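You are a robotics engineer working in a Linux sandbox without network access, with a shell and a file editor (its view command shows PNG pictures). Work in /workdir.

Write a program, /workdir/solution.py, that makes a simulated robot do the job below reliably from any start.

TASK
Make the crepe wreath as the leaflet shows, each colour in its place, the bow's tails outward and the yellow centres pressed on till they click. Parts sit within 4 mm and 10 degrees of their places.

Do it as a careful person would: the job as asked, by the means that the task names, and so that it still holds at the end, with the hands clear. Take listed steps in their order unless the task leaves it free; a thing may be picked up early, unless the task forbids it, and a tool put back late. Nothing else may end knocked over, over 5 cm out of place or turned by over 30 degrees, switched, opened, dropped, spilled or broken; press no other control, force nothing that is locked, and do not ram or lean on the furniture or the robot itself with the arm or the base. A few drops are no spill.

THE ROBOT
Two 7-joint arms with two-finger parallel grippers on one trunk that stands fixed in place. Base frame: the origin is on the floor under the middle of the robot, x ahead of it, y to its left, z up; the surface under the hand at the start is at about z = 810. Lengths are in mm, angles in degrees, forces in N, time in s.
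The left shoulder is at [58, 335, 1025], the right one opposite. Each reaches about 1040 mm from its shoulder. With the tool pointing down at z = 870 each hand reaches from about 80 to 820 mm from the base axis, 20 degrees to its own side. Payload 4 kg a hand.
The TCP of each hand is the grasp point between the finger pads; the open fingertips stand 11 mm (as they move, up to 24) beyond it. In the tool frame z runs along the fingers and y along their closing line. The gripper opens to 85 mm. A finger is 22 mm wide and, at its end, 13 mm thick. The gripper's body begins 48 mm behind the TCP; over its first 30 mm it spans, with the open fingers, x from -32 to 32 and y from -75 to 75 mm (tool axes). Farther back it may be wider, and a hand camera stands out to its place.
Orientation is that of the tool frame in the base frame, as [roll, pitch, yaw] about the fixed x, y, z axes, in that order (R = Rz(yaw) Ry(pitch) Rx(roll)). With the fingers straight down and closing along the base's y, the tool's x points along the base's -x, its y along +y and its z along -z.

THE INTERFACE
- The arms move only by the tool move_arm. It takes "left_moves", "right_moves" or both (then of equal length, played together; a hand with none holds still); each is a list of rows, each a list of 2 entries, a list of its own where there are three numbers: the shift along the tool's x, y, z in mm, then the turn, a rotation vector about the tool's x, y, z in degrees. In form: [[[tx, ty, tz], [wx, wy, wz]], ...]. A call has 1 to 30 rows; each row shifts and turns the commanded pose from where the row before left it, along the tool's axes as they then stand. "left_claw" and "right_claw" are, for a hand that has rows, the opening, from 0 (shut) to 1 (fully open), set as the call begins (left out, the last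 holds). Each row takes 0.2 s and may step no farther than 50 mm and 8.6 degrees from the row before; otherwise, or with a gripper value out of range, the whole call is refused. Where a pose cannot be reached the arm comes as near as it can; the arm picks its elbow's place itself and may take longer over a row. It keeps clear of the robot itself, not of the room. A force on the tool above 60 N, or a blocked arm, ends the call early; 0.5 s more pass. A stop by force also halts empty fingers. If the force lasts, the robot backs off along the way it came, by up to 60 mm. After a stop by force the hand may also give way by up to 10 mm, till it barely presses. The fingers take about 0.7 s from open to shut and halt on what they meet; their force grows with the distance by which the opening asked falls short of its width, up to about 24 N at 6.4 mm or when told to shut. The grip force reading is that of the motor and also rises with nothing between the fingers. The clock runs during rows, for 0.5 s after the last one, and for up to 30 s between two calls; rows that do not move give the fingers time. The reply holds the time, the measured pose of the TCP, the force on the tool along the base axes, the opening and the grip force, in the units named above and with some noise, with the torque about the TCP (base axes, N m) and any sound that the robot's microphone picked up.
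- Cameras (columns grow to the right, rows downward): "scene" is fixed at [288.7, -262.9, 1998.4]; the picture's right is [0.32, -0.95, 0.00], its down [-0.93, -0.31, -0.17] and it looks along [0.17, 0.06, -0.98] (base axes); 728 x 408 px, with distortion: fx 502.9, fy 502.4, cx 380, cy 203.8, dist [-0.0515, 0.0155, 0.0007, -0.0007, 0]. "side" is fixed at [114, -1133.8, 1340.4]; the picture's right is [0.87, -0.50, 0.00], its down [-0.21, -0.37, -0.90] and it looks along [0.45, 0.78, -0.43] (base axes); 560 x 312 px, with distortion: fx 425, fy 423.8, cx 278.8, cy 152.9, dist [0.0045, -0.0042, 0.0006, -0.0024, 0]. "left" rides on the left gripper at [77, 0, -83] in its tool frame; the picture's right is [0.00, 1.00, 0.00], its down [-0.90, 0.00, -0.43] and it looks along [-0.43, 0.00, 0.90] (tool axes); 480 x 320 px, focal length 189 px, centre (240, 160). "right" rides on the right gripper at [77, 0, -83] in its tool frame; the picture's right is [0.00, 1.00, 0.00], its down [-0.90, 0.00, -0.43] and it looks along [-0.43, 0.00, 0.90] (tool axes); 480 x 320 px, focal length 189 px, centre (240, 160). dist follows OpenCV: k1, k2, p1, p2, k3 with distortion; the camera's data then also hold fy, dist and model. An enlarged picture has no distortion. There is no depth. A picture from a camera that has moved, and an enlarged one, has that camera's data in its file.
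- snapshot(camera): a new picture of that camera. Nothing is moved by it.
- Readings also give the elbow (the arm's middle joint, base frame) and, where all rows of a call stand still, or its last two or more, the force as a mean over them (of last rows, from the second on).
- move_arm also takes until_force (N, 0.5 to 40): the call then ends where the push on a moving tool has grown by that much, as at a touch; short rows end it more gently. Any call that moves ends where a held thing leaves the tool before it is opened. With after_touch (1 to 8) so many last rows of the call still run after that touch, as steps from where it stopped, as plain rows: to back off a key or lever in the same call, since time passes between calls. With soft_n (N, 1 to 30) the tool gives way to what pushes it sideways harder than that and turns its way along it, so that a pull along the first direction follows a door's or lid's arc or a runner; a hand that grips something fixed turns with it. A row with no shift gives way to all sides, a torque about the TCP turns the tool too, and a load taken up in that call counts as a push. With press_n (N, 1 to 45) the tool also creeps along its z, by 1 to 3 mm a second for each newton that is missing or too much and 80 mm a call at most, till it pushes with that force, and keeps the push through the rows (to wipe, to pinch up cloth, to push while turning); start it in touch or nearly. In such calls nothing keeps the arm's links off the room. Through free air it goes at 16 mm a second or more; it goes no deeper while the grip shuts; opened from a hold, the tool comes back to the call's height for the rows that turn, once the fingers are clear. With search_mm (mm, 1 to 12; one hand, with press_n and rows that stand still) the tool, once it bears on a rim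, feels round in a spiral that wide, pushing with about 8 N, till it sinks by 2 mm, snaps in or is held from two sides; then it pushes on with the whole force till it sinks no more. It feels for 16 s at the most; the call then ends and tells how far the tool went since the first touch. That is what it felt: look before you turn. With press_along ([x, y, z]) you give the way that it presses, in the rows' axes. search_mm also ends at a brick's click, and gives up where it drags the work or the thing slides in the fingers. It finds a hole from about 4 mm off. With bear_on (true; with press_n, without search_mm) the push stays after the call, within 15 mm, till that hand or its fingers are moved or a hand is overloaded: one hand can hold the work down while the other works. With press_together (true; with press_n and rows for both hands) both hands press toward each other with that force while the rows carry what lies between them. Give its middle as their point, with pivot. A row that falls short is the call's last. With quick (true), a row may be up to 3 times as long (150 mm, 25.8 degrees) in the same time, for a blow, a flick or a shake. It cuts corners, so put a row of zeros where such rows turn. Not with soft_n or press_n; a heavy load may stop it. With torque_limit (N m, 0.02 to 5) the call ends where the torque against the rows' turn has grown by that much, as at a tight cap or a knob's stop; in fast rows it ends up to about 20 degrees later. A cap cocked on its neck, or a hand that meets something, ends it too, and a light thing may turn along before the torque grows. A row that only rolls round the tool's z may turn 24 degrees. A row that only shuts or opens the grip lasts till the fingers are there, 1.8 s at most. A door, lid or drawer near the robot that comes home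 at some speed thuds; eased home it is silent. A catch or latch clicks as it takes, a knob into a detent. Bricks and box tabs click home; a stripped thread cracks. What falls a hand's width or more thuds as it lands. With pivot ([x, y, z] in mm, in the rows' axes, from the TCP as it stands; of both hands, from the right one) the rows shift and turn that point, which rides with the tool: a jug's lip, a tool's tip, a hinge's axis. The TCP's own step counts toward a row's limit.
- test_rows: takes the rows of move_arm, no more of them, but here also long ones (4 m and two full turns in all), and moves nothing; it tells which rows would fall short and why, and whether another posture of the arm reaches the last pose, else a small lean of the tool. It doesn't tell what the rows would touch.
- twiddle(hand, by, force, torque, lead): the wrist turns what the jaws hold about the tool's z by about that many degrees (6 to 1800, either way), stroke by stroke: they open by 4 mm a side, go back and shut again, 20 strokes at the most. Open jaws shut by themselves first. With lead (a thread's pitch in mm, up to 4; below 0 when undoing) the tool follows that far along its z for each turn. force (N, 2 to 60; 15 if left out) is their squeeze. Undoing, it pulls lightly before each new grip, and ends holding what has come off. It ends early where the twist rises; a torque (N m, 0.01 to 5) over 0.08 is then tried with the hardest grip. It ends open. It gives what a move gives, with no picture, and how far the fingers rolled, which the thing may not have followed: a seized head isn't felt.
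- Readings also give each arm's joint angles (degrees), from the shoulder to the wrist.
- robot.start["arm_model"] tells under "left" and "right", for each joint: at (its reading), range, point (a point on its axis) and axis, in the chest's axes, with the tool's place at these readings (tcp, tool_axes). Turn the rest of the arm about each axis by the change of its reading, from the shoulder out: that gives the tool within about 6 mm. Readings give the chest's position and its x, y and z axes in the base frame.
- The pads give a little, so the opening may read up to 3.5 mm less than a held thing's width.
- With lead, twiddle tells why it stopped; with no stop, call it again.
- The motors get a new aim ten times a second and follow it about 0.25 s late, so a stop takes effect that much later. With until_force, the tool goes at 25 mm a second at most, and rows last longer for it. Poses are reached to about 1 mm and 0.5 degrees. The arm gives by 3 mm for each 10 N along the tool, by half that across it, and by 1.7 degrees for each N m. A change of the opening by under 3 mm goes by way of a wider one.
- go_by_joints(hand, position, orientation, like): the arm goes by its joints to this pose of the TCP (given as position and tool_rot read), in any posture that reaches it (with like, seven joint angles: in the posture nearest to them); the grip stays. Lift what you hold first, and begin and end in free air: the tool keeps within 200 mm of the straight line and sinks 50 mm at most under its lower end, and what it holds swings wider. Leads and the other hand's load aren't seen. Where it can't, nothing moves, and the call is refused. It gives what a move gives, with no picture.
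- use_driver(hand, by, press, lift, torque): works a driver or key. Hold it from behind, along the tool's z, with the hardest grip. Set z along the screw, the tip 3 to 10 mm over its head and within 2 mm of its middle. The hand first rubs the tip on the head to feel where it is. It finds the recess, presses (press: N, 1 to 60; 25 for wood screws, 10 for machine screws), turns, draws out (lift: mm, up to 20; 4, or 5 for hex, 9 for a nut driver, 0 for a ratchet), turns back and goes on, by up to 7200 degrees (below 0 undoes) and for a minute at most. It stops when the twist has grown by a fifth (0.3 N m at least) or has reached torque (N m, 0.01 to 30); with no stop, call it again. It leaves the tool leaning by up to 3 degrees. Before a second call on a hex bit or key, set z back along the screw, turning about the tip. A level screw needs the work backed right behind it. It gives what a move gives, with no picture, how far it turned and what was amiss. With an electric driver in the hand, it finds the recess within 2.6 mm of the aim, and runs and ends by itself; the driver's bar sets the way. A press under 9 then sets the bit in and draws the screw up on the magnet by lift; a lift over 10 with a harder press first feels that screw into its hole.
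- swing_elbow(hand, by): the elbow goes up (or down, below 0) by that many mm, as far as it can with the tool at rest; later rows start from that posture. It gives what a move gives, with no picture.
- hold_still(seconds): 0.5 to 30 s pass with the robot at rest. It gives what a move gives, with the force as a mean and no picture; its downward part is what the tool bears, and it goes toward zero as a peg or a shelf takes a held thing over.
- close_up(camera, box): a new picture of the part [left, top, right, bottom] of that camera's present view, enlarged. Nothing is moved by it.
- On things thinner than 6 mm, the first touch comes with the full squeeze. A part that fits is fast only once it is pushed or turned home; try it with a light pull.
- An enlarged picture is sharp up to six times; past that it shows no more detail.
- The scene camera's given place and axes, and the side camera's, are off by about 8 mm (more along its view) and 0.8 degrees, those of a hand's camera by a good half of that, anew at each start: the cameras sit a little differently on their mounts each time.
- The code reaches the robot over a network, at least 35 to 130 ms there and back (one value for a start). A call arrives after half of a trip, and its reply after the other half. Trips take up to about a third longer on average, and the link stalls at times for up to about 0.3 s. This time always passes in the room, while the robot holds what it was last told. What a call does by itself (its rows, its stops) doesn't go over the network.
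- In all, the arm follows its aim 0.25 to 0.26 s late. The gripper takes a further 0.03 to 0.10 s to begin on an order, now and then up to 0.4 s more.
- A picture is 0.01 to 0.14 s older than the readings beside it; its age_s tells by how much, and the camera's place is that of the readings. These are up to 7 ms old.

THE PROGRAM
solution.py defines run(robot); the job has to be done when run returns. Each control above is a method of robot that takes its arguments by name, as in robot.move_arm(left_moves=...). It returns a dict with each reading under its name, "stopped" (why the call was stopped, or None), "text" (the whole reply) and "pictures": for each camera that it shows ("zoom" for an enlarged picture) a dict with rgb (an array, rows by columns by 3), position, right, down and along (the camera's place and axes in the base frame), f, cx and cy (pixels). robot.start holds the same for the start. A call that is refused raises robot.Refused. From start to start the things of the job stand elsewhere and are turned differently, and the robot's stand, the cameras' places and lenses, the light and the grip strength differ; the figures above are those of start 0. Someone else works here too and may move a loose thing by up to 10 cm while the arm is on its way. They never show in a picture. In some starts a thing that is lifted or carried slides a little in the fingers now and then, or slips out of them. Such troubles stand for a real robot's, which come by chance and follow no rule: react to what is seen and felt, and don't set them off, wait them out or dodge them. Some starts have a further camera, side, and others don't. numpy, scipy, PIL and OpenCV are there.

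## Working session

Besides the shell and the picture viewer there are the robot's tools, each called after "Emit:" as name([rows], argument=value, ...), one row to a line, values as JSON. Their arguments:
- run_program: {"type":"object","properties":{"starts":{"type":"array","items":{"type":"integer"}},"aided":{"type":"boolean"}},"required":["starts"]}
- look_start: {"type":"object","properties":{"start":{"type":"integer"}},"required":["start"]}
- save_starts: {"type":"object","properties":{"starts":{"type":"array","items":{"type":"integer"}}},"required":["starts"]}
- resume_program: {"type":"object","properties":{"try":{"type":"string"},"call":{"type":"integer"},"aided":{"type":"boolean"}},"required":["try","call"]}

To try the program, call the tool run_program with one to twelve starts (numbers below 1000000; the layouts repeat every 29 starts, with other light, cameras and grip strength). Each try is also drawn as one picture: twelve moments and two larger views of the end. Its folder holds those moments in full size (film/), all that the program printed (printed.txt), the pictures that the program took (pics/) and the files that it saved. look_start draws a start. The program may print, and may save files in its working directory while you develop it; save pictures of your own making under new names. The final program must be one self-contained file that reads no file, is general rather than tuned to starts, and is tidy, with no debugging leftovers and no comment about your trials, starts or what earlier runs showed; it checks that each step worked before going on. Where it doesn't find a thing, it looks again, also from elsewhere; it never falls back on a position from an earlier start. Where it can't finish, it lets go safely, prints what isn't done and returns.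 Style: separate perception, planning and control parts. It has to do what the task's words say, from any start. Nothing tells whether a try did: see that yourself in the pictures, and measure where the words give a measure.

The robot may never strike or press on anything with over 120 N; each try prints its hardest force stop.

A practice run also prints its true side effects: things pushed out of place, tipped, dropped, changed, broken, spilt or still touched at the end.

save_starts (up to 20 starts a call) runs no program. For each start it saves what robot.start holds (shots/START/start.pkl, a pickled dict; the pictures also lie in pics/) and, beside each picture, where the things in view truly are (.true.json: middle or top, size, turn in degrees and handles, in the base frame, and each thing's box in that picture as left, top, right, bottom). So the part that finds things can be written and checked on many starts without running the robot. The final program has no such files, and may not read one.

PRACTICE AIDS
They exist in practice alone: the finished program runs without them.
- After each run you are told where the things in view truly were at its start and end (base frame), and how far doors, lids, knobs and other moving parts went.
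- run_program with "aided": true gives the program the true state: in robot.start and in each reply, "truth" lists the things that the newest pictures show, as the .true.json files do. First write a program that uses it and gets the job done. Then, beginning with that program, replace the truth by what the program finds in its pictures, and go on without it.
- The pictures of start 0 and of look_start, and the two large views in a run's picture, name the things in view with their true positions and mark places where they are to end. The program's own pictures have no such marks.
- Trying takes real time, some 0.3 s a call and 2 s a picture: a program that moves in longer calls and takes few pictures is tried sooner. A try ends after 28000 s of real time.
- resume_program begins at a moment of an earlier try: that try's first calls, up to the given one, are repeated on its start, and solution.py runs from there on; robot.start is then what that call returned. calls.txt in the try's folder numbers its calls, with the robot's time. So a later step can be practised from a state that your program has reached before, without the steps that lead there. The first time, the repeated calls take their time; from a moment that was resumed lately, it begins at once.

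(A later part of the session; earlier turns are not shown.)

```bash
cd /workdir; cat src/c_view.py src/d_spot.py src/e_scene.py
```

```text
# ======================================================================================
# Perception
# ======================================================================================

CAMERA = Pose([77, 0, -83], np.array([[0, -0.90246, -0.43077], [1, 0, 0], [0, -0.43077, 0.90246]]))
PICTURE_SIZE, FOCAL_LENGTH = np.array([480, 320]), 189.0


class View:
    """A picture, the pose of its camera, and the solids that block part of it."""

    def __init__(self, picture, camera, blockers=()):
        self.rgb = picture["rgb"].astype(np.float32)
        self.focal, self.middle = picture["f"], np.array([picture["cx"], picture["cy"]])
        self.camera = camera
        self.smooth = cv2.GaussianBlur(self.rgb, (0, 0), 0.7)
        self.open = np.zeros(self.rgb.shape[:2], np.uint8)
        self.open[3:-3, 3:-3] = 1
        for solid in blockers:
            self.cover(self.open, solid[self.outline(solid)], 3)

    def project(self, points):
        q = (points - self.camera.p) @ self.camera.R
        return np.clip(self.middle + self.focal * q[..., :2] / np.maximum(q[..., 2:], 1), -9e3, 9e3)

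    def pixel_size(self, point):
        return np.linalg.norm(point - self.camera.p) / self.focal

    def outline(self, solid):
        return cv2.convexHull(self.project(solid).astype(np.float32), returnPoints=False).ravel()

    def cover(self, mask, polygon, rim):
        corners = [np.round(self.project(polygon) - 0.5).astype(np.int32)]
        cv2.fillPoly(mask, corners, 0)
        cv2.polylines(mask, corners, True, 0, rim)

    def normals(self, points, tangents):
        pixels = self.project(points)
        along = unit(self.project(points + 0.1 * tangents) - pixels)
        return pixels, along[:, ::-1] * [1, -1]


def sample(image, pixels):
    """The image's values at a two-dimensional array of pixel places; zero outside it."""
    places = (pixels - 0.5).astype(np.float32)
    return cv2.remap(image, places[..., 0], places[..., 1], cv2.INTER_LINEAR)


# ---- Edges ---------------------------------------------------------------------------

def visible_edges(view, shape, pose, spacing=5.0):
    """Points and tangents, in the shape's frame, along the edges that the view should show."""
    mask, points, tangents = view.open.copy(), [np.zeros((0, 3))], [np.zeros((0, 3))]
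    for piece in reversed(shape):
        corners = piece.points
        if piece.solid:
            corners = corners[view.outline(pose @ corners)]
        if piece.sharp:
            loop = np.vstack([corners, corners[:1]]) if len(corners) > 2 else corners
            pixels = view.project(pose @ loop)
            run = np.r_[0, np.cumsum(np.linalg.norm(np.diff(pixels, axis=0), axis=1))]
            at = np.arange(spacing / 2, run[-1], spacing)
            spots = np.stack([np.interp(at, run, loop[:, i]) for i in range(3)], 1)
            seen = sample(mask, view.project(pose @ spots)[None])[0] > 0 if len(at) else []
            points.append(spots[seen])
            tangents.append(unit(np.diff(loop, axis=0))[np.searchsorted(run, at) - 1][seen])
        if len(corners) > 2:
            view.cover(mask, pose @ corners, 3)
    return np.vstack(points), np.vstack(tangents)


def edge_field(view, blur):
    image = cv2.GaussianBlur(np.log(view.rgb + 25), (0, 0), blur)
    return [cv2.Sobel(image, -1, dx, 1 - dx) * blur / 8 for dx in (1, 0)]


def edge_scores(view, slopes, points, tangents, shifts):
    """For each shift, how well the picture's gradients run across the shifted edges."""
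    normals = view.normals(points, tangents)[1].astype(np.float32)
    nx, ny = normals[:, :1], normals[:, 1:]
    scores = []
    for chunk in np.array_split(shifts, len(shifts) // 2000 + 1):
        pixels = view.project(points + chunk[:, None])
        gx, gy = sample(slopes[0], pixels), sample(slopes[1], pixels)
        across = np.linalg.norm(gx * nx + gy * ny, axis=2)
        along = np.linalg.norm(gx * ny - gy * nx, axis=2)
        scores.append(np.tanh((across - along) / 0.1).mean(1))
    return np.concatenate(scores)


def edge_search(view, shape, pose, shifts, turns=((0, 0, 0),), blur=2.0):
    """The best of the poses that the given shifts and turns reach."""
    slopes, best = edge_field(view, blur), (-1.0, pose)
    for by in turns:
        turned = pose.nudged(np.r_[0, 0, 0, by])
        points, tangents = visible_edges(view, shape, turned, 8.0)
        if len(points) >= 8:
            scores = edge_scores(view, slopes, turned @ points, tangents @ turned.R.T, shifts)
            if scores.max() > best[0]:
                best = scores.max(), turned.shifted(shifts[scores.argmax()])
    return best[1]


def nearest_edges(view, pixels, normals, reach):
    """Where the colour steps across each normal, and a weight for how clear the step is."""
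    steps = span(reach + 2, 0.5)
    colours = sample(view.smooth, pixels[:, None] + steps[:, None] * normals[:, None])
    colours = cv2.GaussianBlur(colours, (7, 1), 1.6, borderType=cv2.BORDER_REPLICATE)
    slope = np.linalg.norm(colours[:, 2:] - colours[:, :-2], axis=2)
    before, here, after = slope[:, :-2], slope[:, 1:-1], slope[:, 2:]
    steps = steps[2:-2]
    merit = np.sqrt(here) * np.exp(-(steps / reach) ** 2) * (here >= before) * (here > after)
    best = np.arange(len(pixels)), merit.argmax(1)
    bend = np.minimum(before - 2 * here + after, -1e-6)[best]
    offset = steps[best[1]] + np.clip(0.25 * (before - after)[best] / bend, -0.5, 0.5)
    return pixels + offset[:, None] * normals, np.minimum(here[best] / 10, 1) * (merit[best] > 0)


ON_TABLE = np.array([20, 20, 1e-3, 1e-3, 1e-3, 20])


def edge_fit(views, shape, pose, slack=ON_TABLE):
    """Refines a pose on the pictures' edges; slack says how freely each of its six axes may move.

    Returns the pose and, for each view, the share of expected edges that were found there.
    """
    change = np.zeros(6)
    for reach in (5.0, 3.0, 2.0):
        now, found = pose.nudged(change * slack), []
        for view in views:
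            points, tangents = visible_edges(view, shape, now)
            if len(points) < 8:
                return pose, [0.0] * len(views)
            pixels, normals = view.normals(now @ points, tangents @ now.R.T)
            found.append((view, points, normals, *nearest_edges(view, pixels, normals, reach)))

        def misses(change):
            now = pose.nudged(change * slack)
            return [((view.project(now @ points) - edges) * normals).sum(1)
                    for view, points, normals, edges, _ in found]

        def residuals(change):
            miss = np.concatenate(misses(change)) / (reach / 4)
            weight = np.concatenate([item[-1] for item in found])
            return np.r_[weight * np.sign(miss) * np.sqrt(np.log1p(miss ** 2)), change]

        change = least_squares(residuals, change, method="lm", max_nfev=80).x
    shares = [np.mean((abs(miss) < 1.2) & (item[-1] > 0.5))
              for miss, item in zip(misses(change), found)]
    return pose.nudged(change * slack), shares


def camera_mount(picture):
    """The hand camera's true pose in the tool's frame, from a picture of the open gripper."""
    view = View(picture, CAMERA)
    shape = [Piece(ends) for ends in np.vstack([GRIPPER_EDGES, mirrored(GRIPPER_EDGES)])]
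    fits = []
    for depth in span(14, 2):
        pose = edge_search(view, shape, Pose(), grid(span(14, 1), span(14, 1), [depth]), blur=3)
        pose = edge_search(view, shape, pose, grid(*[span(1.2, 0.3)] * 3), blur=1.5)
        fits.append(edge_fit([view], shape, pose, np.array([20, 20, 20, 1, 1, 1])))
    pose, (share,) = max(fits, key=lambda fit: fit[1])
    return pose.inverse() @ CAMERA, share


# ---- Colours -------------------------------------------------------------------------

def table_colour(view):
    pixels = view.smooth[view.open > 0]
    red, green, blue = np.log(pixels + 10).T
    brown = (abs(red - blue - 0.7) < 0.35) & (abs(red - green - 0.22) < 0.2) & (green > 4.1)
    return np.median(pixels[brown] if brown.any() else pixels, axis=0)


def tones(log_colours):
    """Red over green, green over blue, and brightness."""
    return (log_colours @ [[1, 0, 0], [-1, 1, 0.6], [0, -1, 0]]).astype(np.float32)


def bareness(tone):
    """1 for the table's hue, falling to 0 for any other."""
    return np.exp(-(tone[..., :2] ** 2).sum(-1) / 0.15 ** 2)


WORK_DEPTH = 120, 1160


class Chart:
    """A view redrawn from straight above, in tones relative to the table's."""

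    STEP = 2.5

    def __init__(self, view, middle, reach, height):
        xs, ys = middle[0] + span(reach, self.STEP), middle[1] + span(reach, self.STEP)
        xs = xs[(xs > WORK_DEPTH[0]) & (xs < WORK_DEPTH[1])]
        self.places = grid(xs, ys, [TABLE_Z + height]).reshape(len(xs), len(ys), 3)
        pixels, self.table = view.project(self.places), table_colour(view)
        self.seen = (sample(view.open, pixels) > 0).astype(np.float32)
        self.tone = tones(np.log((sample(view.smooth, pixels) + 10) / (self.table + 10)))
        bare = bareness(self.tone) * self.seen
        light, weight = (cv2.GaussianBlur(image, (0, 0), 16) for image in (bare * self.tone[..., 2], bare))
        self.tone[..., 2] -= light / (weight + 0.02)
        self.tone *= self.seen[..., None]
        self.foreign = self.seen - bare

    def painting(self, shape, yaw):
        """The shape's expected tones from above, and the margin of table around it."""
        fine = 4
        half = int(max(apart(piece.points, UP).max() for piece in shape) / self.STEP) + 7
        image = np.zeros((fine * (2 * half + 1),) * 2 + (3,), np.float32)
        for piece in placed(shape, Pose.level((0, 0, 0), yaw)):
            if piece.colour is not None:
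                corners = ((piece.points[:, 1::-1] / self.STEP + half + 0.5) * fine).astype(np.int32)
                colour = np.minimum(piece.colour, np.log(265 / (self.table + 10)))
                cv2.fillPoly(image, [cv2.convexHull(corners) if piece.solid else corners],
                             tones(colour).tolist())
        image = cv2.GaussianBlur(cv2.resize(image, (2 * half + 1,) * 2, interpolation=cv2.INTER_AREA),
                                 (0, 0), 0.9)
        size = np.linalg.norm(image, axis=2)
        outside = cv2.distanceTransform((size < 0.2 * size.max()).astype(np.uint8), cv2.DIST_L2, 3)
        return image, (outside < 5).astype(np.float32), ((outside >= 2) & (outside < 5)).astype(np.float32)

    def spot(self, shape, turns, least, least_seen=0.8):
        """Places where the shape's colours show, as (score, pose); a perfect match scores 1."""
        def correlate(image, kernel):
            return cv2.filter2D(image, -1, kernel, borderType=cv2.BORDER_CONSTANT)

        scores, energy = [], (self.tone ** 2).sum(2)
        for yaw in turns:
            image, window, margin = self.painting(shape, yaw)
            power = (image ** 2).sum(2)
            shown = correlate(self.seen, power)
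            match = sum(correlate(self.tone[..., i], image[..., i]) for i in range(3))
            score = 2 * match / (shown + correlate(energy, window) + 1e-3)
            score -= 0.5 * (correlate(self.foreign, margin) + 3) / (correlate(self.seen, margin) + 3)
            scores.append(score * (shown > least_seen * power.sum()))
        best, which = np.max(scores, axis=0), np.argmax(scores, axis=0)
        peaks = np.argwhere((best >= cv2.dilate(best, np.ones((9, 9)))) & (best > least))
        return sorted(((best[i, j], Pose.level([*self.places[i, j, :2], TABLE_Z], turns[which[i, j]]))
                       for i, j in peaks), key=lambda found: -found[0])


def find_leaflet(views):
    """The pose of the card: pale inside its lower corners, with table just outside them."""
    def probes(gap):
        across = np.linspace(-200, 200, 15)
        front = grid([-gap], across, [0]) if gap > 0 else grid([-gap / 2], across, [3 - gap * 0.87])
        sides = [(z * CARD_BACK / CARD_TOP, side * (CARD_WIDTH / 2 + gap), z)
                 for z in (8, 20, 32, 44, 56) for side in (-1, 1)]
        return np.vstack([front, sides])

    points = np.vstack([probes(12), probes(-12), probes(-40)])
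    signs = np.repeat([1, -0.5, -0.5], len(points) // 3) * 3 / len(points)
    maps = []
    for view in views:
        bare = bareness(tones(np.log((view.smooth + 10) / (table_colour(view) + 10))))
        maps.append(cv2.GaussianBlur((bare - 0.5) * view.open, (0, 0), 1.5))
    best = -1.0, Pose([750, -150, TABLE_Z])
    for shifts, turns in ((grid(span(320, 10), span(450, 12), [0]), span(30, 5)),
                          (grid(span(14, 2), span(18, 3), [0]), span(4, 1))):
        start = best[1]
        for yaw in turns:
            pose = Pose.level(start.p, start.yaw + yaw)
            places = (pose @ points) + shifts[:, None]
            scores = np.mean([sample(image, view.project(places)) @ signs
                              for view, image in zip(views, maps)], axis=0)
            if scores.max() > best[0]:
                best = scores.max(), pose.shifted(shifts[scores.argmax()])
    return best


# ---- Parts and wreath ----------------------------------------------------------------

@dataclass(eq=False)
class Part:
    kind: Kind
    pose: Pose
    score: float = 1.0
    moves: int = 0      # how often it has been set down on its way


def find_parts(views, sight):
    """The parts that lie flat on the table within sight of the views' cameras, clearest first."""
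    seen, parts = [], []
    for view in views:
        chart = Chart(view, view.camera.p, sight, 6)
        seen += [Part(kind, pose, score) for kind in KINDS
                 for score, pose in chart.spot(kind.shape, kind.turns, 0.62)]
    for part in sorted(seen, key=lambda part: -part.score):
        if not any(overlap(part, other) for other in parts):
            parts.append(part)
    return parts


def overlap(part, other):
    """Whether the middle of either part lies on the other."""
    return apart(part.pose.p, other.pose.p) < 65 and any(
        apart(a.pose.p, b.pose @ filled(b.kind.shape)).min() < 7 for a, b in ((part, other), (other, part)))


def yaw_turns(reach, step):
    return grid([0], [0], span(reach, step))


def fit_lying(view, kind, pose, shift, yaw):
    """The exact pose of a part that lies flat within the given shift and yaw of a pose."""
    turns = yaw_turns(yaw if kind is not CENTRE else 0, 4)
    pose = edge_search(view, kind.shape, pose, grid(span(shift, 1), span(shift, 1), [0]), turns)
    slack = ON_TABLE * [1, 1, 1, 1, 1, 1e-4 if kind is CENTRE else 1]
    pose, (share,) = edge_fit([view], kind.shape, pose, slack)
    return pose, share


def fit_held(view, kind, pose):
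    """The pose of a part between the fingers, from a view in the tool's frame."""
    slack = np.array([2, 0.2, 2, 0.1, 0.1 if kind is CENTRE else 3, 0.01 if kind is CENTRE else 2])
    fitted, (share,) = edge_fit([view], kind.shape, pose, slack)
    if share < 0.8:
        turns = grid([0], span(0 if kind is CENTRE else 24, 4), [0])
        start = edge_search(view, kind.shape, pose, grid(span(8, 1), [0], span(8, 1)), turns)
        again, (share_again,) = edge_fit([view], kind.shape, start, slack)
        if share_again > share + 0.05:
            return again, share_again
    return fitted, share


def spot_wreath(views, mounted):
    """The wreath's rough pose, by its colours, as (score, pose)."""
    shape, turns = (wreath_shape(mounted), np.arange(0, 360, 9)) if mounted else (RING, [0])
    found = [(0.0, None)]
    for view in views:
        found += Chart(view, view.camera.p, 620, 20 if mounted else 12).spot(shape, turns, 0.4, 0.55)
    return max(found, key=lambda item: item[0])


def fit_wreath(view, mounted, pose):
    """The wreath's exact pose, from a view of all of it. A bare ring is turned to any of its pegs."""
    shifts = grid(span(12, 1.5), span(12, 1.5), [0])
    if mounted:
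        shape = wreath_shape(mounted)
        pose = edge_search(view, shape, pose, shifts, yaw_turns(9, 1.5))
    else:
        pins = [piece for peg in range(PEGS) for piece in placed(PIN, peg_pose(peg))]
        shape = RING + pins
        pose = edge_fit([view], RING, edge_search(view, RING, pose, shifts))[0]
        pose = edge_search(view, pins, pose, np.zeros((1, 3)), yaw_turns(180 / PEGS + 1, 0.5), 1.2)
    pose, (share,) = edge_fit([view], shape, pose)
    return pose, share


def key_likeness(view, foot):
    """How much better a bare peg's edges fit the short key than a pin."""
    shares = []
    for shape in (KEY, PIN):
        pose = edge_search(view, shape, foot, grid(span(2, 0.5), span(2, 0.5), [0]), blur=1.5)
        shares.append(edge_fit([view], shape, pose, ON_TABLE / 20)[1][0])
    return shares[0] - shares[1]


def fit_peg(view, mounted, pose, peg):
    """The wreath's pose, made exact at one peg; with the shares of its edges and of the peg's."""
    shape = wreath_shape(mounted)
    pose = edge_search(view, shape, pose, grid(span(5, 1), span(5, 1), [0]))
    pose, (share,) = edge_fit([view], shape, pose, ON_TABLE * [1, 1, 1, 1, 1, 0.05])
    foot = pose @ peg_pose(peg)
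    exact, (peg_share,) = edge_fit([view], stack_shape(mounted, peg), foot, ON_TABLE / 10)
    return pose.shifted(exact.p - foot.p), share, peg_share


@dataclass
class Scene:
    """What is known of the table: the leaflet, the ring, and the parts on and off it."""
    leaflet: Pose = None
    ring: Pose = None
    mounted: list = field(default_factory=list)
    loose: list = field(default_factory=list)
    outline: np.ndarray = None      # places where things have stood, and so the table is

    def card_solids(self):
        return [self.leaflet @ CARD_STAND]

    def wreath_solids(self):
        pieces = [piece.points for piece in wreath_shape(self.mounted)[len(RING):]]
        return [self.ring @ points for points in RING_SEGMENTS + pieces]

    def seat(self, kind, peg):
        return self.ring @ seat_pose(kind, peg)

    def at_hand(self, kind):
        """The clearest loose parts of a kind, no more of them than the wreath still takes."""
        needed = sum(step[0] is kind for step in STEPS if step not in self.mounted)
        parts = [part for part in self.loose if part.kind is kind]
        return sorted(parts, key=lambda part: -part.score)[:needed]

    def sure_parts(self):
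        return [part for kind in KINDS for part in self.at_hand(kind)]

    def notice(self, view, sight):
        """Brings the loose parts up to date with a view; returns those that it shows."""
        found = find_parts([view], sight)
        for known in list(self.loose):
            matches = [part for part in found if overlap(part, known)]
            rim = view.project(known.pose @ circle(known.kind.radius, 6))
            plain = (apart(known.pose.p, view.camera.p) < sight / 2 and sample(view.open, rim[None]).all())
            if matches and (plain or matches[0].score > known.score - 0.15):
                matches[0].moves = known.moves
            elif matches:
                found.remove(matches[0])
                continue
            if matches or plain:
                self.loose.remove(known)
        self.loose += found
        return found
```

```bash
cd /workdir; cat src/f_plan.py src/g_hand.py
```

```text
# ======================================================================================
# Planning
# ======================================================================================

UPPER_ARM, FOREARM, WRIST_TO_TCP = 420.8, 314.4, 309.5
TILTS = (0, 8, 16, 24, 32, 40, 48, 55)
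CRUISE = 64.0       # how high over the table the fingertips and their load travel
TOO_COSTLY = 30.0   # costs have no unit; a plan that costs more is not carried out
ROW_SHIFT, ROW_TURN = 40.0, 8.0


def barrier(value, soft, hard):
    """Nothing up to the soft limit, 2 at the hard one, and steep beyond it."""
    excess = np.maximum((value - soft) / (hard - soft), 0)
    return 2 * excess ** 2 + 60 * np.maximum(excess - 1, 0)


def wrist_of(stances):
    return stances[..., :3] - WRIST_TO_TCP * tool_axes(stances)[..., 2]


def elbow_of(shoulder, wrist):
    """Where the elbow stands when it is as high as it can be."""
    stretch = np.linalg.norm(wrist - shoulder, axis=-1, keepdims=True)
    line = (wrist - shoulder) / stretch
    along = np.minimum((stretch ** 2 + UPPER_ARM ** 2 - FOREARM ** 2) / (2 * stretch), UPPER_ARM)
    return shoulder + along * line + np.sqrt(UPPER_ARM ** 2 - along ** 2) * unit(UP - line * line[..., 2:])


def strain(shoulder, stances):
    """The cost of nearing the ends of the arm's reach and joints, or a straight wrist."""
    axes, wrist = tool_axes(stances), wrist_of(stances)
    line, forearm = wrist - shoulder, wrist - elbow_of(shoulder, wrist)
    stretch, fingers = np.linalg.norm(line, axis=-1), axes[..., 2]
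    twist = abs(bearing(np.einsum("...i,...ij->...j", forearm, axes)))
    least_bend = angle_between(line, fingers) - angle_between(line, forearm)
    return (barrier(stretch, 698, 718) + barrier(stretch, 335, 295) + barrier(twist, 130, 165)
            + barrier(angle_between(forearm, fingers), 98, 110) + barrier(least_bend, 26, 12))


def hand_spheres(opening):
    """The hand as rows of (x, y, z, radius, the gap it should keep), in the tool's frame."""
    tip, inner = finger_reach(opening), opening / 2
    side = [(x, inner + 4, tip - back, 5, 5) for x in (-6, 6) for back in (5, 18)]
    side += [(0, inner + 13, tip - 36, 14, 8), (0, inner * 0.6 + 24, -42, 19, 10), (0, 56, -68, 19, 14)]
    middle = [(0, 0, -85, 38, 14), (0, 0, -125, 42, 14), (0, 0, -175, 48, 20), (0, 0, -240, 55, 25),
              (0, 0, -310, 62, 25), (82, 0, -93, 30, 16), (50, 0, -115, 25, 14)]
    return np.vstack([side, np.array(side) * [1, -1, 1, 1, 1], middle])


class Obstacles:
    """The things on the table as a cloud of points; those below the floor do not count."""

    def __init__(self, scene, without=None, floor=TABLE_Z):
        rise, across = np.linspace(0, 1, 36), span(CARD_WIDTH / 2, 8)
        face = grid(rise, across)
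        ends = grid(rise, rise[::2], across[[0, -1]])
        card = np.vstack([np.c_[face[:, 0] * CARD_BACK, face[:, 1], face[:, 0] * CARD_TOP],
                          np.c_[ends[:, 0] * CARD_BACK, ends[:, 2], ends[:, 0] * ends[:, 1] * CARD_TOP]])
        wall = grid([CARD_BACK + 70], span(900, 20), np.arange(40, 400, 20))
        wreath = [circle(radius, RING_TOP, 120) for radius in (80, 93, 107, RING_RADIUS)]
        wreath.append(filled(wreath_shape(scene.mounted)[len(RING):]))
        points = np.vstack([scene.leaflet @ np.vstack([card, wall]), scene.ring @ np.vstack(wreath)]
                           + [part.pose @ filled(part.kind.shape)
                              for part in scene.sure_parts() if part is not without])
        self.tree = cKDTree(np.unique(np.round(points[points[:, 2] > floor] / 2) * 2, axis=0))

    def crowding(self, stances, spheres):
        centres = stances[:, None, :3] + np.einsum("nij,sj->nsi", tool_axes(stances), spheres[:, :3])
        gaps = self.tree.query(centres, distance_upper_bound=100)[0].clip(max=100) - spheres[:, 3]
        return barrier(gaps / spheres[:, 4], 1, 0).max(1)


def effort(shoulder, stances, obstacles, spheres):
    cost = strain(shoulder, stances)
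    possible = cost < TOO_COSTLY
    cost[possible] += obstacles.crowding(stances[possible], spheres)
    return cost


def station_cost(shoulder, stances, obstacles, rise):
    """The cost of working at the stances, and of coming and going by the rise above them."""
    spheres = hand_spheres(31)
    swing = wrap(stances[..., 3] - bearing(wrist_of(stances) - shoulder))
    return (np.maximum(effort(shoulder, stances, obstacles, spheres),
                       effort(shoulder, moved(stances, rise * UP), obstacles, spheres))
            + (stances[..., 4] / 25) ** 2 + (swing / 130) ** 2)


def best_of(costs):
    return np.unravel_index(costs.argmin(), costs.shape)


def grasps_of(kind):
    """Every way to hold a part: its grips, and the hand's stances for them in the part's frame."""
    grips, stances = [], []
    for grip in kind.grips:
        for tilt in TILTS:
            low_end = np.interp(tilt, [0, 15, 50], [0, 7, 9.5])
            stance = np.array([0, 0, 0, grip.heading, tilt], float)
            height = grip.tip_height + (FINGER_WIDTH / 2 - low_end) * np.sin(np.radians(tilt))
            grips.append(grip)
            stances.append(moved(stance, height * UP - pose_of(stance) @ [-low_end, 0, FINGER_REACH]))
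    return grips, np.array(stances)


def plan_seats(scene, shoulder, kind, peg, grasps):
    """For each turn that the part may sit in and each grasp: cost, seating stance, viewing stance."""
    seat = scene.seat(kind, peg)
    frames = [Pose.level(seat.p, seat.yaw + yaw) for yaw in range(0, 360, kind.symmetry)]
    stances, rise = on_frames(frames, grasps), TABLE_Z + CRUISE - seat.p[2]
    obstacles = Obstacles(scene, floor=seat.p[2] + min(grip.tip_height for grip in kind.grips))
    lookouts = np.array([moved(stances, rise * UP + 66 * toward(stances[..., 3] + aside))
                         for aside in (138, -138)])
    looking = effort(shoulder, lookouts, obstacles, hand_spheres(31))
    lookouts = np.where((looking[0] < looking[1])[..., None], lookouts[0], lookouts[1])
    return station_cost(shoulder, stances, obstacles, rise) + looking.min(0) / 2, stances, lookouts


def free_spots(scene, part):
    """Places on the table with room for the part, well clear of the finished wreath."""
    spots = grid(np.arange(*WORK_DEPTH, 25), span(1000, 25), [TABLE_Z])
    edges = ConvexHull(scene.outline[:, :2]).equations
    room = Obstacles(scene, without=part).tree.query(spots)[0] - part.kind.radius
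    return spots[((spots[:, :2] @ edges[:, :2].T + edges[:, 2]).max(1) < 0) & (room > 28)
                 & (apart(spots, scene.ring.p) > 180 + part.kind.radius)]


def plan_spots(scene, shoulder, part, grasps, onward):
    """For some free spots and turns and each grasp: the cost and the stance of setting a part down.

    onward is the shoulder of the arm that is to take it from there.
    """
    spots = free_spots(scene, part)
    worth = (barrier(apart(spots, onward), 600, 740) + barrier(apart(spots, onward), 400, 280)
             + barrier(apart(spots, shoulder), 660, 1000) + apart(spots, part.pose.p) / 500)
    chosen = []
    for index in np.argsort(worth):
        if len(chosen) < 14 and all(apart(spots[index], spots[other]) > 45 for other in chosen):
            chosen.append(index)
    frames = [Pose.level(spots[index], yaw) for index in chosen for yaw in HEADINGS]
    stances = on_frames(frames, grasps)
    cost = station_cost(shoulder, stances, Obstacles(scene, without=part), CRUISE)
    return cost + np.repeat(worth[chosen], len(HEADINGS))[:, None], stances


@dataclass
class Pick:
    cost: float
    side: str
    part: Part
    grip: Grip
    stance: np.ndarray
    onward: str = None      # the arm that takes over after the part is set down; None to mount it


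def plan_pick(scene, shoulders, sides, parts, peg):
    """The best way to take one of the parts: to its peg at once, or else to a better place."""
    kind = parts[0].kind
    grips, grasps = grasps_of(kind)
    shallow = np.array([grip.tip_height / 8 for grip in grips])
    taking = {(side, part): shallow + station_cost(shoulders[side], on_frames([part.pose], grasps)[0],
                                                   obstacles, CRUISE)
              for part in parts for obstacles in [Obstacles(scene, without=part)] for side in sides}

    def option(side, part, costs, onward=None):
        best = costs.argmin()
        return Pick(costs[best], side, part, grips[best], on_frames([part.pose], grasps)[0, best], onward)

    def by_way_of_table(side, part, onward):
        costs = taking[side, part].copy()
        good = np.argsort(costs)[:20]
        costs[good] += plan_spots(scene, shoulders[side], part, grasps[good], shoulders[onward])[0].min(0)
        costs[np.setdiff1d(np.arange(len(costs)), good)] = np.inf
        return option(side, part, costs, onward)

    side, part = min(taking, key=lambda key: taking[key].min())
    if peg is None:
        onward = min(shoulders, key=lambda side: apart(shoulders[side], scene.ring.p))
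    else:
        seating = {side: plan_seats(scene, shoulders[side], kind, peg, grasps)[0].min(0)
                   for side in shoulders}
        onward = min(seating, key=lambda side: seating[side].min())
        direct = min((option(*key, taking[key] + seating[key[0]]) for key in taking),
                     key=lambda pick: pick.cost)
        ideal = taking[side, part].min() + seating[onward].min()
        if direct.cost < min(ideal + 2.5 + 4 * part.moves, TOO_COSTLY):
            return direct
    return min((by_way_of_table(side, part, onward) for side in sides), key=lambda pick: pick.cost)


def in_the_way(scene, kind, peg):
    """The loose parts that a part would cover, or hem in, once it is on its peg."""
    cover = cKDTree((scene.seat(kind, peg) @ filled(kind.shape))[:, :2])
    return [part for part in scene.sure_parts()
            if cover.query((part.pose @ filled(part.kind.shape))[:, :2])[0].min() < 6
            or cover.query(part.pose.p[:2])[0] < 22]


def plan_vantage(scene, shoulder, point, distance, side):
    """A stance from which the camera sees a point from that far, to one side of the fingers."""
    stances = grid([0], [0], [0], HEADINGS, [20, 32, 44])
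    sight = CAMERA @ (distance * unit(np.array([0.3 * side, -0.27, 1])))
    stances = moved(stances, point - tool_axes(stances) @ sight)
    cost = (station_cost(shoulder, stances, Obstacles(scene), 0)
            + barrier(stances[:, 2] - TABLE_Z, 150, 110) - (stances[:, 4] / 25) ** 2)
    return cost.min(), stances[cost.argmin()]


def sweep(shoulder, start, goal):
    """Stances a row apart: the wrist goes straight, and the hand never winds past the shoulder."""
    ends = np.array([start, goal], float)
    wrists = wrist_of(ends)
    outward = bearing(wrists - shoulder)
    ends[:, 3] = outward + wrap(ends[:, 3] - outward)

    def stances(rows):
        shares = np.linspace(0, 1, rows + 1)[:, None]
        path = ends[0] + shares * (ends[1] - ends[0])
        return moved(path, (wrists[0] + shares * (wrists[1] - wrists[0]) - wrist_of(path)) * [1, 1, 0])

    steps = np.diff(stances(16), axis=0) * 16
    rows = max(np.linalg.norm(steps[:, :3], axis=1).max() / ROW_SHIFT, np.hypot(*steps[0, 3:]) / ROW_TURN)
    return stances(int(rows) + 1)[1:]


def plan_route(shoulder, start, goal, obstacles, spheres):
    """The cost and the stances of a way to the goal: direct, or by the best of some detours."""
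    def route(*stops):
        path = np.vstack([sweep(shoulder, a, b) for a, b in zip(stops, stops[1:])])
        cost = effort(shoulder, path, obstacles, spheres) if obstacles else strain(shoulder, path)
        return cost.max() + 0.02 * len(path), path, cost[-1]

    cost, path, at_goal = route(start, goal)
    if cost > at_goal + 2 + 0.02 * len(path):
        random = np.random.default_rng(0)
        stops = path[random.integers(len(path), size=400)]
        offsets = random.normal(size=(400, 5)) * [90, 90, 30, 30, 10] * random.uniform(0.2, 1.3, (400, 1))
        offsets[:, 2] = abs(offsets[:, 2]) + abs(offsets[:, 4])
        stops += offsets
        stops[:, 4] = stops[:, 4].clip(0, TILTS[-1])
        cost, path, _ = min([route(start, goal)] + [route(start, stop, goal) for stop in stops],
                            key=lambda found: found[0])
    return cost, path


# ======================================================================================
# Control
# ======================================================================================

STILL = [[0, 0, 0], [0, 0, 0]]


class Setback(Exception):
    """A step went wrong, but may be tried again after a fresh look."""


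@dataclass
class Load:
    part: Part
    grip: Grip
    pose: Pose      # of the part, in the tool's frame


class Hand:
    """One arm with its gripper and camera."""

    def __init__(self, robot, side):
        self.robot, self.side, self.sign = robot, side, 1 if side == "left" else -1
        self.shoulder = np.array(robot.start["chest position"]) + [58, 335 * self.sign, 0]
        self.park = np.array([290, 500 * self.sign, TABLE_Z + 330, 15 * self.sign, 0])
        self.read(robot.start)
        self.aim = self.pose        # the commanded pose, which the rows start from
        self.mount = CAMERA
        self.load = None

    # ---- Readings and pictures

    def read(self, reply):
        def own(name):
            return np.array(reply[f"{self.side}_{name}"], float)

        self.pose = Pose(own("position"), Rotation.from_euler("xyz", own("tool_rot"), degrees=True).as_matrix())
        self.opening, self.force = float(own("grip_width")), own("contact_force")
        self.elbow, self.joints = own("elbow"), own("joint angles")

    @property
    def stance(self):
        return stance_of(self.pose)

    @property
    def holding(self):
        return self.load is not None and abs(self.opening - self.load.grip.width) < 3.5

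    def snapshot(self):
        return self.robot.snapshot(camera=self.side)["pictures"][self.side]

    def close_up(self, points):
        """An enlarged picture of the part of the camera's view that takes in the points."""
        seen = (self.pose @ self.mount).inverse() @ points
        pixels = PICTURE_SIZE / 2 + FOCAL_LENGTH * seen[:, :2] / np.maximum(seen[:, 2:], 20)
        low, high = pixels.min(0).clip(0, PICTURE_SIZE), pixels.max(0).clip(0, PICTURE_SIZE)
        half = PICTURE_SIZE / 2 * np.clip(((high - low) / PICTURE_SIZE).max(), 0.2, 1)
        middle = np.clip((low + high) / 2, half, PICTURE_SIZE - half)
        return self.enlarged([int(edge) for edge in np.r_[middle - half, middle + half]])

    def enlarged(self, box):
        return self.robot.close_up(camera=self.side, box=box)["pictures"]["zoom"]

    def view(self, picture, blockers=()):
        """A picture just taken, in the base frame, with the gripper and its load masked."""
        solids = gripper_solids(self.opening)
        if self.load:
            solids += [self.load.pose @ piece.points for piece in self.load.part.kind.shape]
        return View(picture, self.pose @ self.mount, [self.pose @ solid for solid in solids] + list(blockers))

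    def inner_view(self, picture):
        """A picture just taken, in the tool's frame."""
        return View(picture, self.mount, gripper_solids(self.opening))

    # ---- Moves

    def send(self, rows, opening=None, **options):
        if opening is not None:
            options[f"{self.side}_claw"] = min(opening / FULLY_OPEN, 1.0)
        for first in range(0, len(rows), 30):
            try:
                reply = self.robot.move_arm(**{f"{self.side}_moves": rows[first:first + 30]}, **options)
            except self.robot.Refused as refusal:
                self.aim = self.pose
                raise Setback(f"a move was refused: {refusal}") from refusal
            self.read(reply)
            if reply["stopped"]:
                self.aim = self.pose
                break
        return reply

    def wait(self, rows=2, opening=None):
        self.send([STILL] * rows, opening)

    def rows_through(self, poses):
        rows = []
        for pose in poses:
            step, self.aim = self.aim.inverse() @ pose, pose
            rows.append([step.p.tolist(), turn_vector(step.R).tolist()])
        return rows

    def miss(self):
        return np.r_[self.pose.p - self.aim.p, turn_vector(self.pose.R @ self.aim.R.T)]

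    def follow(self, path, opening=None):
        """Moves through free air along stances that are a row apart."""
        reply = self.send(self.rows_through(map(pose_of, path)) + [STILL] * 2, opening)
        if reply["stopped"]:
            raise Setback(f"the {self.side} arm was stopped on its way")
        for _ in range(4):
            before = self.pose
            if np.linalg.norm(self.miss()) < 4:
                break
            self.wait(3)
            if np.linalg.norm(self.pose.p - before.p) < 0.5:
                break
        miss = self.miss()
        if np.linalg.norm(miss[:3]) > 4 or np.linalg.norm(miss[3:]) > 1.5:
            self.aim = self.pose
        else:
            self.aim = self.aim.nudged(miss * [0.6, 0.6, 0.6, 0.25, 0.25, 0.25])
        if np.linalg.norm(miss[:3]) > 14 or np.linalg.norm(miss[3:]) > 4:
            raise Setback(f"the {self.side} arm fell short")

    def go(self, stance, opening=None):
        self.follow(sweep(self.shoulder, stance_of(self.aim), stance), opening)

    def rise_to(self, height):
        """Goes straight up till the fingertips are that high over the table."""
        tips = self.pose @ grid([-FINGER_WIDTH / 2, FINGER_WIDTH / 2], [0], [FINGER_REACH])
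        lowest = min(tips[:, 2].min(), (self.pose @ self.load.pose).p[2] if self.load else np.inf)
        if lowest < TABLE_Z + height - 5:
            self.go(moved(stance_of(self.aim), (TABLE_Z + height - lowest) * UP))

    def shift(self, by, rest=2):
        self.send(self.rows_through([self.aim.shifted(by)]) + [STILL] * rest)

    def feel_down(self, stance, opening=None):
        """Goes down to a stance, slowly at the end, and stops at a touch. Returns the height left."""
        start, goal = self.aim, pose_of(stance)
        length, by = np.linalg.norm(goal.p - start.p), turn_vector(goal.R @ start.R.T)
        left = np.r_[np.arange(length - 5, 8, -5), 8, 6, 4, 2, 0]
        poses = [start.nudged(np.r_[goal.p - start.p, by] * (1 - rest / length)) for rest in left[left < length]]
        self.send(self.rows_through(poses), opening, until_force=3.5)
        return self.pose.p[2] - goal.p[2]

    def centre_load(self, point):
        """Brings the load's axis over a point, in steps small enough not to upset the arm."""
        for _ in range(8):
            miss = (point - self.pose @ self.load.pose.p) * [1, 1, 0]
            size = np.linalg.norm(miss)
            if size < 0.4:
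                return
            self.shift(miss * (1 if size < 0.9 else 0.7 if size < 3 else min(1, 20 / size)))

    def press_down(self, force, depth, search=None):
        """Creeps straight down by up to that depth, till it pushes with that force."""
        options = {"search_mm": search} if search else {}
        reply = self.send([STILL] * int(depth / 3.2 + 4), press_n=force,
                          press_along=(-UP @ self.pose.R).tolist(), **options)
        self.aim = self.pose
        return reply["text"]

    def ease_off(self):
        """Takes back the push that is left after a press."""
        for _ in range(3):
            if self.force[2] < 3:
                return
            self.shift(0.27 * (self.force[2] - 1) * UP, rest=1)
            self.aim = self.pose

    def grip(self):
        self.wait(4, 0)

    def release(self):
        opening = self.load.grip.opening
        for _ in range(3):
            self.wait(3, opening)
            if self.opening > opening - 3:
                break
        self.load = None

    def raise_elbow(self):
        sag = elbow_of(self.shoulder, wrist_of(self.stance))[2] - self.elbow[2]
        if sag > 25:
            try:
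                self.read(self.robot.swing_elbow(hand=self.side, by=float(sag)))
                self.aim = Pose(self.pose.p, self.aim.R)
            except self.robot.Refused:
                pass

    def unwind(self):
        """Goes by its joints to the parking stance, in the usual posture."""
        goal = pose_of(self.park)
        try:
            self.read(self.robot.go_by_joints(
                hand=self.side, position=goal.p.tolist(), like=[-35 * self.sign, 0, 0, 95, 0, 85, 20 * self.sign],
                orientation=Rotation.from_matrix(goal.R).as_euler("xyz", degrees=True).tolist()))
            self.aim = self.pose
        except self.robot.Refused:
            pass
```

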